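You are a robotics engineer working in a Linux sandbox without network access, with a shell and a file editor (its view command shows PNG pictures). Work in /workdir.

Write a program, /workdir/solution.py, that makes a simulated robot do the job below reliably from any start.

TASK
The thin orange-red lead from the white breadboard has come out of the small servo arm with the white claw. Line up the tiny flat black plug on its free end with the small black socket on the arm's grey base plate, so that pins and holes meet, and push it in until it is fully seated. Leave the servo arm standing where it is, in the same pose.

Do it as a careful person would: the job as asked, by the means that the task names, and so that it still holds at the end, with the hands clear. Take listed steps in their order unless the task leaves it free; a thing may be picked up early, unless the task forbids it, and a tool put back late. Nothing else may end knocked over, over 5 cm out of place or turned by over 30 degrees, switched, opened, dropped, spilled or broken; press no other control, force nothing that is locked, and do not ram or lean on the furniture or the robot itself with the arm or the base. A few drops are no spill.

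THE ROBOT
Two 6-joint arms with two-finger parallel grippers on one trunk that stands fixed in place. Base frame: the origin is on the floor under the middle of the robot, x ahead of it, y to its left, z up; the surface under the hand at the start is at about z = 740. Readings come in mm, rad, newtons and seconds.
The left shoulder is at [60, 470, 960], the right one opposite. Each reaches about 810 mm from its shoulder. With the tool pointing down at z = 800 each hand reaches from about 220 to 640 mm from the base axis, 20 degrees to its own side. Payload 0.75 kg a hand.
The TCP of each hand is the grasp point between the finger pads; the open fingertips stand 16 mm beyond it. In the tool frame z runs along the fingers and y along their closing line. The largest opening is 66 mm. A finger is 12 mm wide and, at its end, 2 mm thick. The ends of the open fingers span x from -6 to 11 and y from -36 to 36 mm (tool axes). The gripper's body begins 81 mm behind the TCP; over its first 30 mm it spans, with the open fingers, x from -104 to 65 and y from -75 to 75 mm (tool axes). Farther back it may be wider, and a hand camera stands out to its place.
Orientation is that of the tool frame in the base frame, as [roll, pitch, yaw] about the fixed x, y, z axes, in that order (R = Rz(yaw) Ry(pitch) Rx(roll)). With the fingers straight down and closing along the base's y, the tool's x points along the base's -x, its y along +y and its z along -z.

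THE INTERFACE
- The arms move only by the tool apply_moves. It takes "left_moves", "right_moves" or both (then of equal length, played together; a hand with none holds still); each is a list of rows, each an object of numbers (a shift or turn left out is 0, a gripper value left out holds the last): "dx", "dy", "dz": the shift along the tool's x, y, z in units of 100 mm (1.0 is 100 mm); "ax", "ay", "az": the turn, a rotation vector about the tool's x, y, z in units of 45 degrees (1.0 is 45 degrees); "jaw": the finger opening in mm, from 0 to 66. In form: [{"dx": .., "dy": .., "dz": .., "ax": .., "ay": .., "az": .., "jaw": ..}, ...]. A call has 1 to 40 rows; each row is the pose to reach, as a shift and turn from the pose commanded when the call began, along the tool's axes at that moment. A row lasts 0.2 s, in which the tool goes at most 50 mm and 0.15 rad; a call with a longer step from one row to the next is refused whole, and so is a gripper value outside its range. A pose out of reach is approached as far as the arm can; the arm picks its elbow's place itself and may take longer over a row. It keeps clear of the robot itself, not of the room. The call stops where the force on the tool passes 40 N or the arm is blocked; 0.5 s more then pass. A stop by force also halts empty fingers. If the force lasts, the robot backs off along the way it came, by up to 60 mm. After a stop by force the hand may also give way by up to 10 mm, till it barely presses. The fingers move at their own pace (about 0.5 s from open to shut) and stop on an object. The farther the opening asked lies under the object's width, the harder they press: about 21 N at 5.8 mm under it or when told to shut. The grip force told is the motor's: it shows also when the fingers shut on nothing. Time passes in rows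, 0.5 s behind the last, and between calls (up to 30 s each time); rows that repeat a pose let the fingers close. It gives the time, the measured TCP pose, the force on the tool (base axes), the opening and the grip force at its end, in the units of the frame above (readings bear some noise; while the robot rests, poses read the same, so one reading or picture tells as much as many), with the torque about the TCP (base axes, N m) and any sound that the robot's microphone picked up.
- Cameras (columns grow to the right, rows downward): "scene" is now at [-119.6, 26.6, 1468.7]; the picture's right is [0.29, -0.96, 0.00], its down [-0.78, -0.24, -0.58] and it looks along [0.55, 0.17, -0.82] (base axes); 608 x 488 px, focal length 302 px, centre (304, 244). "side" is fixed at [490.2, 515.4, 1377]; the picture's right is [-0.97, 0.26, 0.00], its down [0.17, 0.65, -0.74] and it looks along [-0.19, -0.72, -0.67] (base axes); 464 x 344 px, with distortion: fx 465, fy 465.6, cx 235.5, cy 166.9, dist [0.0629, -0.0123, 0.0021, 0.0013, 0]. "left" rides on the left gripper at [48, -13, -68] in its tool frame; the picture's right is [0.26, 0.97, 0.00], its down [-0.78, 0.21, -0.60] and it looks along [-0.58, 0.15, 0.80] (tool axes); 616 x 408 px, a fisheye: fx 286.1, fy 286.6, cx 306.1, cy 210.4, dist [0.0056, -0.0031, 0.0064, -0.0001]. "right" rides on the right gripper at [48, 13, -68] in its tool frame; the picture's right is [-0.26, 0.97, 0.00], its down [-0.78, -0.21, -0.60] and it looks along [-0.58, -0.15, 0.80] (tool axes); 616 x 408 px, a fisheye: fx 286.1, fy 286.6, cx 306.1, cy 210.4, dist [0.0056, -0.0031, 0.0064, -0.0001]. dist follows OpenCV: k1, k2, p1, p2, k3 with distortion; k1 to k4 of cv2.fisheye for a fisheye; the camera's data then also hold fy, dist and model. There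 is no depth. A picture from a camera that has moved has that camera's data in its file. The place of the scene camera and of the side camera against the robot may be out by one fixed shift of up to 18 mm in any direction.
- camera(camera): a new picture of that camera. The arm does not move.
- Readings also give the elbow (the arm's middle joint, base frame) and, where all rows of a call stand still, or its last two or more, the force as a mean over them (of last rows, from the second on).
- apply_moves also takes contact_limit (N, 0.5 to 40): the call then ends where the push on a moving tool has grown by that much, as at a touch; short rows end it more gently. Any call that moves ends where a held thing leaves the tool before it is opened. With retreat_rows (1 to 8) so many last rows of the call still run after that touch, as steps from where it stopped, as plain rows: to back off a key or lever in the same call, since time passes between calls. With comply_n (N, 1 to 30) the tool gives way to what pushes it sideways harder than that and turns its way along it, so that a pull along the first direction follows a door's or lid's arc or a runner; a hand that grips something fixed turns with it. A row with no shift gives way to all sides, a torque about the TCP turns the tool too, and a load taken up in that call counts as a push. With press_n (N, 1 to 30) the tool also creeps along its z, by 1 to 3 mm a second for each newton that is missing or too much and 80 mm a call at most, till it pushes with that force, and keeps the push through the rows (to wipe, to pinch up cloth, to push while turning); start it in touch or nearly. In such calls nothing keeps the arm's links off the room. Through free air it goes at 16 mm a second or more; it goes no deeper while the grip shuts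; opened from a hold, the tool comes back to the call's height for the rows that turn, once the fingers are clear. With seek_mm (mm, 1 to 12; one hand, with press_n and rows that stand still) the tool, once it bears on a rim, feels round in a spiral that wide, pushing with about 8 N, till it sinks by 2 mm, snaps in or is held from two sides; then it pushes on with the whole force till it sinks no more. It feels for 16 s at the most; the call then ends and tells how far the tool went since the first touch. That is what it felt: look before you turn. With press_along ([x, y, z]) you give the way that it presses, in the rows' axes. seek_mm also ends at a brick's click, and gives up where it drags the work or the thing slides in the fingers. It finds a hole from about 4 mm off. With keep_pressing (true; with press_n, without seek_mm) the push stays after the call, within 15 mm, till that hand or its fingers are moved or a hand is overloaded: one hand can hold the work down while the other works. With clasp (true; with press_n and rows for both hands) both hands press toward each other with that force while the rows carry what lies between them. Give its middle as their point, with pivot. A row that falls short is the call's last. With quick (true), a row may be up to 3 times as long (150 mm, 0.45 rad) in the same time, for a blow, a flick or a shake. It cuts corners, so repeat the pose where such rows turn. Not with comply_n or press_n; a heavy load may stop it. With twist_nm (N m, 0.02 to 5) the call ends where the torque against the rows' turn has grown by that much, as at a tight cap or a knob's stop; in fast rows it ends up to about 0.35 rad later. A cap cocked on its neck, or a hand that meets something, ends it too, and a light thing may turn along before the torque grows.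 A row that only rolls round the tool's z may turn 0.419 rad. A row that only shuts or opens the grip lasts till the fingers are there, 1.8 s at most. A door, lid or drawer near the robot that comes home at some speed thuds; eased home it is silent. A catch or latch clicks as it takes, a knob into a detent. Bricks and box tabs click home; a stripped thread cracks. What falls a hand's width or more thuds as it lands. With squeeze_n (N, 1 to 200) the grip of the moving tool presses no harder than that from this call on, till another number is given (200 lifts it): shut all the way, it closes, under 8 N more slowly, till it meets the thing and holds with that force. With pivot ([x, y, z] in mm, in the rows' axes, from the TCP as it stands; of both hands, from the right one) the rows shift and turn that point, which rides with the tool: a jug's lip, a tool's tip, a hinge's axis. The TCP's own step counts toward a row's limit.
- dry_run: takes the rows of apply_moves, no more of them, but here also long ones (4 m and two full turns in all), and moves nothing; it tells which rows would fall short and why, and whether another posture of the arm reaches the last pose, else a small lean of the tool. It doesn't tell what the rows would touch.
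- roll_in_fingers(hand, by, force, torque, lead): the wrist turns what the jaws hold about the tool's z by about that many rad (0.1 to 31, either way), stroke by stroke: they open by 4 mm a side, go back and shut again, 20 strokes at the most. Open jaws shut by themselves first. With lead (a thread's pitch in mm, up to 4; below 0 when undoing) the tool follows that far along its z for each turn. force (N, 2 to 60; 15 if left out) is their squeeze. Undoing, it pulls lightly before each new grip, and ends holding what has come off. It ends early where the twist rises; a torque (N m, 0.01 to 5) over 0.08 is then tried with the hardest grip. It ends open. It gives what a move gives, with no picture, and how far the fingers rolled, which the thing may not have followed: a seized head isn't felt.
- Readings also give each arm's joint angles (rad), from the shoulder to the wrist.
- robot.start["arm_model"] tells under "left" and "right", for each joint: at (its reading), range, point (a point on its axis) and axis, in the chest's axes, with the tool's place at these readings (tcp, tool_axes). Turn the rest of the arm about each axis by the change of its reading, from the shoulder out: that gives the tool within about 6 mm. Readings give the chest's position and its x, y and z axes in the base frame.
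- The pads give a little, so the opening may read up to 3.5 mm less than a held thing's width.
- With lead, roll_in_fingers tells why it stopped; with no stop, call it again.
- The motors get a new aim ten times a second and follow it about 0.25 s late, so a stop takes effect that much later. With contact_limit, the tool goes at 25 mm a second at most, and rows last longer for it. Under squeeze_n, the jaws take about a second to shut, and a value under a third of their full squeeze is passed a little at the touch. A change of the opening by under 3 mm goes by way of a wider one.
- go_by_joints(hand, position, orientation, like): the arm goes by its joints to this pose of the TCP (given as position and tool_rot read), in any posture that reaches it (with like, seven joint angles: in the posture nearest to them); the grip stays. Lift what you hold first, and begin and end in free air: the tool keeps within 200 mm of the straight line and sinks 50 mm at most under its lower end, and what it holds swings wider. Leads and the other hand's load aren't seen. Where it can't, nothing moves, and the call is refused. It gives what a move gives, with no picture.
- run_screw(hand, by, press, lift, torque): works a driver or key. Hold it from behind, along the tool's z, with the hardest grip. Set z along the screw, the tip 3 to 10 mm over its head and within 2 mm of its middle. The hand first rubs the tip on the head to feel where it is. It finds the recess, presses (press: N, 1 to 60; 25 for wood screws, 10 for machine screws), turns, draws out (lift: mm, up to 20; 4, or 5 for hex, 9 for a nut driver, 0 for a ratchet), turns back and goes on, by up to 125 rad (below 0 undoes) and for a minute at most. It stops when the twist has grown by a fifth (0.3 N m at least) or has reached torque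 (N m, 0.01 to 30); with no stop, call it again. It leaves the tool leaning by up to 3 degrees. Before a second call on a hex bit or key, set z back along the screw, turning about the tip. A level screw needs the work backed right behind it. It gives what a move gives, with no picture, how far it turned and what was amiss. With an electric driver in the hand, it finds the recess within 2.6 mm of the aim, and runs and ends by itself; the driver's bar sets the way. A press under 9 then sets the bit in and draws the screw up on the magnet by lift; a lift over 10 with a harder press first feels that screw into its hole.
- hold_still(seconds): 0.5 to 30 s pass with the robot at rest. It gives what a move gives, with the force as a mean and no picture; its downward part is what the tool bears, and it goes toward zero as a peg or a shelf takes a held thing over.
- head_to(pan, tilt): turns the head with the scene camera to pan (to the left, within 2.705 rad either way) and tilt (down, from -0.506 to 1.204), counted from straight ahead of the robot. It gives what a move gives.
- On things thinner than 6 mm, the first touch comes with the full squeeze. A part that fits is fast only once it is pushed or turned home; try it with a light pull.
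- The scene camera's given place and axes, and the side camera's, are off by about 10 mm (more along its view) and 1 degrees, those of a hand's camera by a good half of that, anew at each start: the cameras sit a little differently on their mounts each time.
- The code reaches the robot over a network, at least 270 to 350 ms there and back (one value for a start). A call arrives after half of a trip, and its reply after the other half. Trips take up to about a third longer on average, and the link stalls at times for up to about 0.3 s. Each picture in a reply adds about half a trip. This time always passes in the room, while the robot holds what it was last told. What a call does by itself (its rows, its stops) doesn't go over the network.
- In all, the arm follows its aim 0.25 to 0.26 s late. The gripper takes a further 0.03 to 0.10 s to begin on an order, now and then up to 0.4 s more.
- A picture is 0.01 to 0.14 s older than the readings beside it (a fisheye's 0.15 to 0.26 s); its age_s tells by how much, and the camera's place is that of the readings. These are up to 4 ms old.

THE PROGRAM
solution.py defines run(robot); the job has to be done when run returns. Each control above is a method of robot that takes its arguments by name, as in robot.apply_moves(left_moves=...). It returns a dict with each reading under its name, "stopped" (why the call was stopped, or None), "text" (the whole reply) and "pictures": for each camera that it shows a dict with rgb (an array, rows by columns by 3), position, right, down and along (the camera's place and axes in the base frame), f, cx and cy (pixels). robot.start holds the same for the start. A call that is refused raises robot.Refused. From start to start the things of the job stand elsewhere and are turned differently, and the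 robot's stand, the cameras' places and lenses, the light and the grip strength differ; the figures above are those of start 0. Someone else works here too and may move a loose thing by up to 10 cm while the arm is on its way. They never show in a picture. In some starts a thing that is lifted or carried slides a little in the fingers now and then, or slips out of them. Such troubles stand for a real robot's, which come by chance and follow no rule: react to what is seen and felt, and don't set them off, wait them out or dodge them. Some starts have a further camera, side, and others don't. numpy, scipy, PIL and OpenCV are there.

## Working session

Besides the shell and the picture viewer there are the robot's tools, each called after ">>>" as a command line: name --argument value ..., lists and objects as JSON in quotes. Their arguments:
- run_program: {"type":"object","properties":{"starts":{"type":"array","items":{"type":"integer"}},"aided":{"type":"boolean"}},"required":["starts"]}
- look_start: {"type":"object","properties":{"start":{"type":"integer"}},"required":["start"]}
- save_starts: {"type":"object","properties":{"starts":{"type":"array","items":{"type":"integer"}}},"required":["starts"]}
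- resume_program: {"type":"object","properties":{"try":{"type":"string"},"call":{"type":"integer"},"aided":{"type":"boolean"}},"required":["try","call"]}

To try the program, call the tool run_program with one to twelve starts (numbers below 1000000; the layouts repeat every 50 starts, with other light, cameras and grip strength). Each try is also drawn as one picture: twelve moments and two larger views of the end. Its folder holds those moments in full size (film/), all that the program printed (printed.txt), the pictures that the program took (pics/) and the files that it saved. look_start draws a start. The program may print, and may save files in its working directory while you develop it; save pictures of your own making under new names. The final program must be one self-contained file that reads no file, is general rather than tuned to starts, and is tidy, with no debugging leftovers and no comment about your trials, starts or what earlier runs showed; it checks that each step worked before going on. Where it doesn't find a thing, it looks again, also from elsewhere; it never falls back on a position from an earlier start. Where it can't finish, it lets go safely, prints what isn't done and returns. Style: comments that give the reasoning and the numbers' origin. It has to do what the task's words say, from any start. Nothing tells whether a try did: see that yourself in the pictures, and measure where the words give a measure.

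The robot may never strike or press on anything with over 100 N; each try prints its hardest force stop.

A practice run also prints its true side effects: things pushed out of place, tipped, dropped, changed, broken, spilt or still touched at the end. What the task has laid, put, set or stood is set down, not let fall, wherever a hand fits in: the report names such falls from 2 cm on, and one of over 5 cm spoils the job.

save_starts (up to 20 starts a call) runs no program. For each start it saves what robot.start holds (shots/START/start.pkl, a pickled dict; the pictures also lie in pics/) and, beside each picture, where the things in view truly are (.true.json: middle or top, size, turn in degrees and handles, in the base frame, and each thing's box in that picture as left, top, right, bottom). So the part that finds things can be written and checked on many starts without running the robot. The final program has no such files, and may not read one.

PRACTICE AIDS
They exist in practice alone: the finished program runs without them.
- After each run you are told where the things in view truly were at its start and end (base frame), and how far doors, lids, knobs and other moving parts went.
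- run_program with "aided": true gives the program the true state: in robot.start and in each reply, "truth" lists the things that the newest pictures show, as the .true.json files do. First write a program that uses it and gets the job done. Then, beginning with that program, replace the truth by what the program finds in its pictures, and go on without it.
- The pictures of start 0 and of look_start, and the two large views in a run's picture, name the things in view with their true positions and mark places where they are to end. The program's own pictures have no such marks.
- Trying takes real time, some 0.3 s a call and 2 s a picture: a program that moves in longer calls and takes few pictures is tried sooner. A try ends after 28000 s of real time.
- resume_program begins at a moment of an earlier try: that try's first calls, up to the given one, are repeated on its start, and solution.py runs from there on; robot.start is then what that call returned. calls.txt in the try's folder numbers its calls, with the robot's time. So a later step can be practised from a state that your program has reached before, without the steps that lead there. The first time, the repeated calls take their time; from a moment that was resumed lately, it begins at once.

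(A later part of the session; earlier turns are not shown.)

```bash
sed -n 1430,1835p /workdir/solution.py
```

```text
        onward = ((cost @ odds).min(axis=1) + 3 + length(spots[:, None] - spots) / 40).min(axis=1)
        shifts = (apply(moves, lead[handle]) - now[handle]) * [1, 1, 0]
        # There is seldom a low way round the servo arm.
        barred = self.off_plate(np.linspace(0, shifts, 20) + [*now[handle, :2], TABLE + 2]).min(axis=0) < 0
        return shifts, np.minimum(cost, onward[:, None]) @ odds + 5 * barred[:, None]

    def at_rest(self):
        """How plug and lead will lie after a drag: as when the plug was last seen to stand."""
        return min(reversed(self.seen), key=lambda seen: max(tilt_of(seen[0]), FALLEN))

    def plan_righting(self, plug, lead):
        """The best way to take the lead just behind a fallen plug and roll it back onto its foot.

        The first 40 mm of the lead keep their arch, and roll with the plug about the part beyond.
        """
        k, heading, lean, roll = combinations(np.arange(4, min(10, len(lead) - 1)), np.radians(np.arange(0, 360, 15)),
                                              np.radians(np.arange(-60, 61, 15)), np.arange(-0.8, 0.9, 0.4))
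        tools = pose(lead[k], pointing_down(heading, lean) @ about(X, roll)) @ pose([0, 0, 5] - FINGERTIP)
        course = np.einsum("nij,ni->nj", tools[:, :3, :3], unit(lead[k + 1] - lead[k - 1]))
        base = 2 * shove_cost(tools, 16.0, 0.0, lead[:24]) + length(course[:, 1:] / [0.3, 0.7]) ** 2
        good = (base < 6) & (lifts_above(tools, TABLE + 9 * np.abs(tools[:, 2, 1])) == 0)  # room for the lower finger
        # Let go, it springs back by some 15 degrees, so it is best rolled that far past upright.
        left, turn = combinations(np.arange(0, 0.7 * tilt_of(plug), 0.2), TURNS[:3])
        rolls = np.outer(tilt_of(plug) + 0.25 - left, unit(np.cross(plug[:3, 2], [0, 0, 1])))
        moves = pose(lead[:16][-1], about(Z, turn) @ Rotation.from_rotvec(rolls).as_matrix()) @ pose(-lead[:16][-1])
        moves = shifted(moves, np.outer(TABLE + 1 - apply(moves @ plug, PLUG_SKIN)[..., 2].min(axis=1), [0, 0, 1]))
        onward = 2 + (left / FALLEN) ** 2 + (turn / 0.5) ** 2
        free = self.off_plate((moves @ plug)[:, :3, 3]) > 15
        best, tools = Drag(np.inf), tools[good]
        for arm in self.arms:
            start = base[good] + self.effort(arm, np.array([tools, tools @ STAND_OFF]), 16, 9.0).max(axis=0)
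            for move, after in zip(moves[free], onward[free]):
                costs = start + arm.wrist_stop(tools, move @ tools)
                cost, n = self.cheapest_pick(arm, costs, move @ tools, np.full(len(tools), 16), 3 * (best.cost - after), 100)
                if after + cost / 3 < best.cost:
                    best = Drag(after + cost / 3, arm, tools[n], move @ tools[n], (apply(move, lead[0]) - lead[0]) * [1, 1, 0])
        return best

    def plan_drag(self, lead):
        """The best way to take hold of the lead and draw the plug to a better spot."""
        best = Drag(np.inf)
        at_rest = self.at_rest() if self.seen else (pose(lead[0], about(Z, bearing(lead[0] - lead[8]))), lead)
        k, heading, lean, roll = combinations(np.arange(6, len(lead) - 2, 2), np.radians([-30, 0, 30, 150, 180, 210]),
                                              np.radians(np.arange(-30, 61, 15)), (0, -0.4, 0.4))
        axes = pointing_down(heading + bearing(lead[k + 2] - lead[k - 2]), lean) @ about(X, roll)
        tools = pose(lead[k], axes) @ pose([0, 0, 5] - FINGERTIP)
        tools = shifted(tools, np.outer(lifts_above(tools, TABLE - 0.5), [0, 0, 1]))
        # 50 mm from the plug the lead stands clear of the bench and still steers the plug.
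        base = 2 * shove_cost(tools, 16.0, 0.0, lead[:24]) + ((k - 13) / 10) ** 2 + 2 * (k < 10) + (roll / 0.25) ** 2 + 2 * (lean > 0.8)
        base[(roll != 0) & (lead[k, 2] < TABLE + 10)] = np.inf  # the lower finger would meet the bench
        shifts, onward = self.spots_for(*at_rest, lead)
        # A drag has risks of its own: an arch that runs along the plug's faces readily rolls over.
        onward += 1.2 + 2 * unit(apply(inv(at_rest[0]), at_rest[1][:14])[-1, :2])[1] ** 2 + 0.8 * TURNS ** 2
        onward[length(shifts)[:, None] + 30 * np.abs(TURNS) < 25] = np.inf  # it would spring back
        onward += sum(2.0 * (length(shifts - old.shift) < 50)[:, None] for old in self.drags)
        anchor = self.controller[:3, 3]
        farthest = max(TAUT - 10, length(lead[0] - anchor) + 10)  # beyond that the lead tows the breadboard
        for arm in self.arms:
            start = base + self.effort(arm, np.array([tools, tools @ STAND_OFF]), 16, 9.0).max(axis=0)
            n = np.flatnonzero(np.isfinite(start))
            for spot, turn in zip(*np.unravel_index(np.argsort(onward, axis=None), onward.shape)):
                if onward[spot, turn] + start.min() / 3 < best.cost:
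                    places = lead[k[n]] + shifts[spot]
                    ends = pose(places, about(Z, TURNS[turn])) @ shifted(tools[n], -lead[k[n]])
                    towed = np.maximum(length(places - anchor) + LEAD_STEP * k[n] - farthest, 0)
                    costs = start[n] + arm.wrist_stop(tools[n], ends) + np.where(towed > 40, np.inf, (towed / 12) ** 2)
                    cost, m = self.cheapest_pick(arm, costs, ends, np.full(len(n), 16), 3 * (best.cost - onward[spot, turn]), 20)
                    if onward[spot, turn] + cost / 3 < best.cost:
                        best = Drag(onward[spot, turn] + cost / 3, arm, tools[n[m]], ends[m], shifts[spot])
        return best


# ---------------------------------------------------------------- the job

HOVER = 10.0  # above the seat; the lead's arch then still passes under the boom
ABOVE = pose([-6, 0, HOVER])  # a little away from the servo, as the hand arrives some millimetres off
SLACK = 12.0
ATTEMPTS, PATIENCE = 16, 1800.0  # seconds; an attempt takes about 100


class Job(Planner):
    def __init__(self, link):
        super().__init__(link)
        self.expected = None  # where the plug was left
        self.working = None   # the arm whose hand is down among the things
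        self.put_down = None  # the tool pose at which that hand, if shut, can let go
        self.tugged = False   # whether the plug has once come out on being let go

    def attempt(self):
        """One go at the job, from wherever the plug lies; tells whether it ended seated."""
        if self.rig_has_moved():
            self.survey()
        plug, lead = self.find_plug(self.expected)
        self.expected = lead[0]
        grip, drag = self.options(plug, lead)
        # Each drag or grip that did not help counts against the next of its kind.
        if drag.cost + len(self.drags) < grip.cost + len(self.tried):
            self.drag(drag, lead)
            return False
        if np.isinf(grip.cost):
            self.rig_pixels = None  # the next attempt surveys the bench anew
            raise Failed("neither hand can get at the plug or its lead")
        self.tried.append(grip)
        self.plug_in(grip, self.pick(grip, plug))
        seated = grip.arm.tool
        self.let_go()
        if not self.link.snapped:
            self.tugged = True
            raise Failed("the plug came out again when it was let go")
        if not self.display_lit():
            self.unplug(grip, seated)
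            raise Failed("the display stays dark, so the pins have not met")
        return True

    def stand_off(self, arm, tool, opening):
        self.park(self.other(arm))
        self.travel(arm, tool @ STAND_OFF, opening)
        arm.creep(tool @ STAND_OFF)
        self.check_rig()
        self.working = arm

    def check_rig(self):
        if self.rig_has_moved():
            raise Failed("the servo arm has been moved")

    def close_on(self, arm, tool):
        for back in (12, 5, 2, 0, -0.5):  # friction stops the hand a little short
            arm.creep(tool @ pose([0, 0, -back]))
        self.put_down = tool
        arm.grip(0, 5)

    def drag(self, drag, lead):
        """Draws the lead along the bench; the plug trails and stands up again by itself."""
        arm = drag.arm
        self.drags.append(drag)
        self.stand_off(arm, drag.start, 16)
        arm.creep(drag.start @ pose([0, 0, -35]))
        self.close_on(arm, self.aim_at_lead(arm, drag.start, lead))
        self.carry(arm, drag.end)
        self.put_down = drag.end
        # The lead is too thin to show in the opening, but the camera sees it leave the fingers.
        view = arm.look()
        seam = view.silhouette(arm.tool, boxes([5, -7, 0, 13, 7, 18]))
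        if view.orange[seam].max() < 0.3:
            raise Failed("the lead has not come along")
        self.expected = self.expected + drag.shift

    def aim_at_lead(self, arm, tool, lead):
        """Corrects the tool pose by where the lead shows from just behind it."""
        view, near = arm.look(), lead[length(lead - apply(tool, FINGERTIP)) < 40]
        shifts = np.stack(combinations(np.arange(-6, 7), np.arange(-12, 13), [0]), axis=1) @ tool[:3, :3].T
        pixels = view.project(near + shifts[:, None])
        wire = np.minimum(2 * cv2.GaussianBlur(view.orange, (0, 0), 2), 1)
        share = sample(wire, pixels, mode="constant").sum(axis=1) / np.maximum(view.sees(pixels).sum(axis=1), 6)
        best = np.argmax(share - 0.01 * length(shifts))
        if share[best] < 0.4:
            raise Failed("the lead is not where it was seen")
        arm.creep(shifted(tool, shifts[best]) @ pose([0, 0, -25]))
        return shifted(tool, shifts[best])

    def carry(self, arm, goal):
        """Takes what the hand holds to goal, just clear of the bench, and sets it down."""
        arm.follow(arm.sweep(arm.tool, shifted(arm.tool, [0, 0, 5])))
        arm.follow(self.low_route(arm, shifted(goal, [0, 0, 5])))
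        for _ in range(2):
            arm.creep(goal)

    def pick(self, grip, plug):
        """Takes the plug, looking at it again on the way in; gives its pose in the hand."""
        arm, approach = grip.arm, inv(plug) @ grip.tool
        self.stand_off(arm, grip.tool, grip.opening)
        x, found = np.zeros(6), False
        for back in (35, 20, 12):
            # Each picture is fitted alone: the play in the joints spoils so short a baseline.
            view = arm.look()
            sight = (view, lambda x: inv(view.frame) @ nudged(plug, x), plug_outline(view))
            slide = view.frame[:3, :3] @ best_slide(view, sight[1](x), sight[2])
            # It corrects the place rather than the turn, which three views have told better.
            fit, _, share = fit_outlines([sight], [3, 3, 2, 0.01, 0.01, 0.01], (5, 4, 3, 2, 2), x + [*slide, 0, 0, 0])
            # From close by the lead may hide much of the plug; then the last good fit stands.
            if share > 0.5:
                x, found = fit, True
            elif not found or share < 0.25:
                raise Failed("the plug is not where it was seen")
            arm.creep(nudged(plug, x) @ approach @ pose([0, 0, -back]))
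        self.close_on(arm, nudged(plug, x) @ approach)
        self.expected = None
        arm.follow(arm.sweep(arm.tool, self.put_down @ pose([0, 0, -20])))
        return self.sight_held(grip, grip.held)

    def sight_held(self, grip, held, proof=0.0):
        """The plug's pose in the hand, seen against the bright bench.

        It stays as held says unless a share of proof of its outline fits another one.
        """
        arm = grip.arm
        # The pads give by about a millimetre, and a plug that sits askew is wider.
        if not 0.85 * grip.width - 1 < arm.opening < grip.width + 2:
            raise Failed(f"the fingers are {arm.opening} mm apart, not on the plug as planned")
        view, sightline = arm.look(), about(Y, np.arctan2(*(held - arm.mount)[[0, 2], 3]))

        def moved(x):
            return nudged(held, np.r_[sightline @ x[:3], x[3:]])

        sight = (view, lambda x: inv(arm.mount) @ moved(x), plug_outline(view))
        # Between the pads it can slide and pivot. Held edgewise it may also sit askew, but it is
        # seen face on, so blur changes its outline more than its distance or a pivot does.
        spread = [1.5, 0.3, 0.15, 0.04, 0.015, 0.04] if grip.width == EDGEWISE else [1.5, 0.2, 1.5, 0.02, 0.08, 0.02]
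        fits = []
        for across, deep, angle in itertools.product((0, -3, 3), (0, -3, 3), (0, -0.3, 0.3)):
            x, _, share = fit_outlines([sight], spread, (6, 4, 3, 2, 2), [across, 0, deep, 0, angle, 0])
            # An outline that the near finger hides speaks neither for nor against a pose.
            shown = len(sight[2](sight[1](x))[0])
            fits.append((x, 0.5 + (share - 0.5) * shown / (shown + 4)))
        x, share = max(fits, key=lambda fit: fit[1] - 0.02 * length(fit[0] / spread))
        if share < 0.4:
            raise Failed("the plug does not show between the fingers")
        return moved(x) if share > proof else held

    def plug_in(self, grip, held):
        arm = grip.arm
        self.check_rig()
        # The plug may slide on the way, so look again where it last has a bright ground.
        path = np.array([arm.tool, *self.low_route(arm, self.rig @ ABOVE @ self.seat_for(grip, held) @ inv(held))])
        eyes, plugs = (apply(inv(self.rig) @ path, part[:3, 3]) for part in (arm.mount, held))
        bright = np.isinf(hits(eyes, unit(plugs - eyes), RIG, 12.0))
        way = path[:np.flatnonzero(bright).max(initial=0) + 1]
        for proof in (0.6, 0.0):
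            arm.follow(way)
            held, opening = self.sight_held(grip, held, proof), arm.opening
            seat = self.seat_for(grip, held)
            above = self.rig @ ABOVE @ seat @ inv(held)
            if grip.wound or self.tugged or self.overstretch > 15:
                self.gain_slack(arm, above)
            arm.follow(self.low_route(arm, above))
            arm.creep(above)
            if self.insert(grip, self.sight_socket(arm, held) @ seat, held, opening):
                return
            arm.creep(above)
            way = self.low_route(arm, way[-1])
        raise Failed("the plug does not go into the socket")

    def seat_for(self, grip, held):
        (cost,), (seat,) = self.seating(grip.arm, held[None], grip.width, -0.5)
        if np.isinf(cost):
            raise Failed("held like this, the plug cannot be brought to the socket")
        return seat

    def gain_slack(self, arm, above):
        """Draws a lead that barely reaches a little past the socket, so that it does not pull the plug out."""
        away = apply(above, FINGERTIP) - self.controller[:3, 3]
        shifts = about(Z, np.arange(-1.2, 1.21, 0.2)) @ (SLACK * unit(away * [1, 1, 0]))
        gain = shifts @ unit(away) - self.effort(arm, shifted(above, shifts), arm.opening, 5.0)
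        if gain.max() > 0:
            arm.follow(self.low_route(arm, shifted(above, shifts[np.argmax(gain)])))

    def low_route(self, arm, goal):
        """A way for a hand that holds the plug or the lead: low, without stretching the lead
        and without winding it round the servo arm."""
        ends, anchor = apply(inv(self.rig) @ [arm.tool, goal], FINGERTIP), (inv(self.rig) @ self.controller)[:3, 3]

        def round_rig(points):
            return wrapped(bearing(points) - bearing(anchor))

        def allowed(tips):
            tips = apply(inv(self.rig), tips)
            # Where the lead runs past the boom it has to stay under it.
            under = np.isfinite(hits(tips * [1, 1, 0] + [0, 0, 100], unit((anchor - tips) * [1, 1, 0]), TOWER, 30.0))
            return ((tips[:, 2] > ends[:, 2].min() - 2) & (tips[:, 2] < np.maximum(ends[:, 2].max() + 2, np.where(under, 40, 65)))
                    & (length(tips - anchor) < max(length(ends - anchor).max() + MARGIN, TAUT - 25))
                    & ((np.cos(round_rig(tips) - round_rig(ends).mean()) > -0.95) | (abs(round_rig(ends[1])) > 2))
                    & (box_distance(tips, FOOT) > min(12, box_distance(ends, FOOT).min() - 1)))
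        return self.route(arm, goal, allowed)

    def sight_socket(self, arm, held):
        """The servo arm's pose as this hand sees it from here, which cancels the arm's errors."""
        view = arm.look()
        view.free[grown(view.silhouette(arm.tool @ held, [PLUG]), 6)] = 0
        pivot = SEAT[:3, 3]
        in_camera = inv(view.frame) @ self.rig @ pose(pivot)
        sight = (view, lambda x: in_camera @ from_twist(x) @ pose(-pivot), rig_outline(view))
        fits = [fit_outlines([sight], np.repeat([1.0, 0.005], 3), (7, 5, 3, 2, 2), np.r_[offset, 0, 0, 0])
                for offset in np.vstack([np.zeros(3), 3 * sphere(8)])]
        x, _, share = max(fits, key=lambda fit: fit[2] - 0.01 * length(fit[0][:3]))
        if share < 0.3:
            self.rig_pixels = None
            raise Failed("the socket is not where it was seen")
        return view.frame @ sight[1](x)

    def insert(self, grip, seat, held, opening):
        """Lowers the plug into the socket and pushes it home; tells whether it snapped in.

        It goes in within about 2 mm and 4 degrees, so after a miss it is set down a little
        aside, and then rocked. A changed opening means that it has turned in the fingers.
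        """
        arm, home = grip.arm, seat @ inv(held)
        along = unit(np.cross(home[:3, 1], [0, 0, 1]))
        lowering = [(z, 0, 0) for z in (8, 6, 4, 3, 2, 1, 0, -0.7)] + [(-1, 0, 2)] * 2
        rocking = [(-1, angle, 2) for angle in np.radians([-5, -10, -15, -7, 0, 5, 10, 15, 7, 0])]

        def goes_in(aside, steps):
            for z, angle, push in steps:
                if self.link.snapped or abs(arm.opening - opening) > 1.5:
                    break
                tool = shifted(seat @ inv(tilted(held, angle)), aside * along + [0, 0, z])
                if np.isfinite(self.effort(arm, tool[None], grip.width, -1.5)[0]):
                    arm.creep(tool, push=push)
            return self.link.snapped and self.push_home(arm)

        if goes_in(0, lowering):
            return True
        # A plug that bears on the socket too soon sits farther along the line of sight than it seemed.
        sight = seat[:3, 3] - apply(home, arm.mount[:3, 3])
        likely = (seat - arm.tool @ held)[2, 3] * np.clip(sight @ along / (abs(sight[2]) + 1), -1.5, 1.5)
        asides = sorted((0, -2.5, 2.5, -5, 5), key=lambda aside: abs(aside - likely))
        return (any(goes_in(aside, lowering[1:]) for aside in filter(None, asides))
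                or any(goes_in(aside, lowering[1:] + rocking) for aside in asides[:3]))

    def push_home(self, arm):
        """Presses the plug right down; tells whether it stays in once the hand eases off.

        It snaps in up to 2 mm off its seat, and pops out within 6 s if fingertips that bear on
        the socket keep it there. Then it gets a short push only, and slides home as it is let go.
        """
        home = arm.tool
        for pushes in ((4, 8, 8, 8, 3), (5,), (8,)):
            for push in pushes:
                arm.creep(home, push=push)
            arm.ease_off()
            if self.link.snapped:
                break
        return self.link.snapped

    def unplug(self, grip, seated):
        self.stand_off(grip.arm, seated, grip.width + 4)
        self.close_on(grip.arm, seated)
        self.put_down, self.expected = grip.tool, None
        grip.arm.creep(shifted(seated, [0, 0, HOVER]))

    def let_go(self):
        """Sets down what the hand holds, unless it is plugged in, and draws the fingers off it."""
        arm, put_down = self.working, self.put_down
        self.working = self.put_down = None
        if arm is None:
            return
        if put_down is not None and arm.holding and not self.link.snapped and apart(arm.tool, put_down) > 5:
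            with reported():
                self.carry(arm, put_down)
        if self.expected is None:
            self.expected = np.r_[apply(arm.tool, FINGERTIP)[:2], TABLE + 10]
        start, opening = arm.tool, arm.opening
        if put_down is not None:
            arm.grip(opening + 5, 5)
            # The hand wavers by 2 mm as it rises, so the fingers open further. Where the servo
            # leaves one of them no room, the hand gives way to the other side.
            aside = max(np.outer([0, -4, 4], [0, 1, 0]), key=lambda shift: min(self.clearance(start @ pose(shift), opening + 14), 6))
            arm.creep(start @ pose(0.4 * aside), opening + 9)
            start = start @ pose(aside)
            arm.creep(start, opening + 14)
        way = self.way_out(arm, start)
        for tool in way[:7]:
            arm.creep(tool)
        arm.follow(way[7:])

    def way_out(self, arm, start):
        """Tool poses that draw the fingers back, tipping the hand where that spares the arm a stretch."""
        tips = np.stack(combinations(*[(0, -0.1, 0.1, -0.2, 0.2)] * 2, [0]), axis=1)
        # Short steps at first give the lead time to slide off the fingers.
        shares = [0.04, 0.08, 0.13, 0.19, 0.26, 0.34, 0.45, 0.6, 0.8, 1]
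        ways = np.array([start @ from_twist(np.outer(shares, [*STAND_OFF[:3, 3], *tip])) for tip in tips])
        return ways[np.argmin(self.effort(arm, ways[:, -3:], arm.opening, 0.5).max(axis=1) + length(tips / 0.1) ** 2)]

    def display_lit(self):
        """Whether the display on the base plate shows its cyan text, some 200 square mm of it."""
        middle, views = apply(self.rig, RIG[1].mean(axis=0)), []
        arm = self.take_turn(middle)
        for _ in range(3):
            view = self.view_of(arm, middle, (200, 250, 300), views, small=True)
            views.append(view)
            red, green, blue = view.rgb[grown(view.silhouette(self.rig, RIG[1:2]), 8)].T
            cyan = (np.minimum(green, blue) > red + 40) & (green > 100)
            area = cyan.sum() * (length(middle - view.frame[:3, 3]) / view.focal[0]) ** 2
            if area > 25:
                return True
        return False


def run(robot):
    job, lit = Job(Link(robot)), False
    for _ in range(ATTEMPTS):
        with reported():
            lit = job.attempt()
        with reported():
            job.let_go()
        if job.link.snapped or job.link.state["t"] > PATIENCE:
            break
    for arm in job.arms:
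        with reported():
            job.park(arm)
    if not job.link.snapped:
        print("Not done: the plug is not in its socket.")
        return
    if not lit:
        print("Not sure: the plug is in its socket, but the display was not seen to light.")
    if job.overstretch > 30:
        print("The socket lies at the end of the lead's reach, so the breadboard may have been drawn along.")
```

```bash
cd /workdir; cp solution.py dev/final_087.py; cp -r dev/src dev/src_087; ls; ls -d runs/* tries/* 2>/dev/null | tail -5; python -c "
import random
r=random.SystemRandom(); s=[r.randrange(1000,1000000) for _ in range(12)]; print(s,[x%50 for x in s])"
```

```text
__pycache__
dev
pics
runs
shots
solution.py
start0
summ.py
runs/086_start1001
runs/086_start1002
runs/086_start1018
runs/086_start1020
runs/086_start1031
[722274, 824359, 812121, 327902, 965490, 954589, 607285, 224361, 96285, 152195, 171556, 628348] [24, 9, 21, 2, 40, 39, 35, 11, 35, 45, 6, 48]
```

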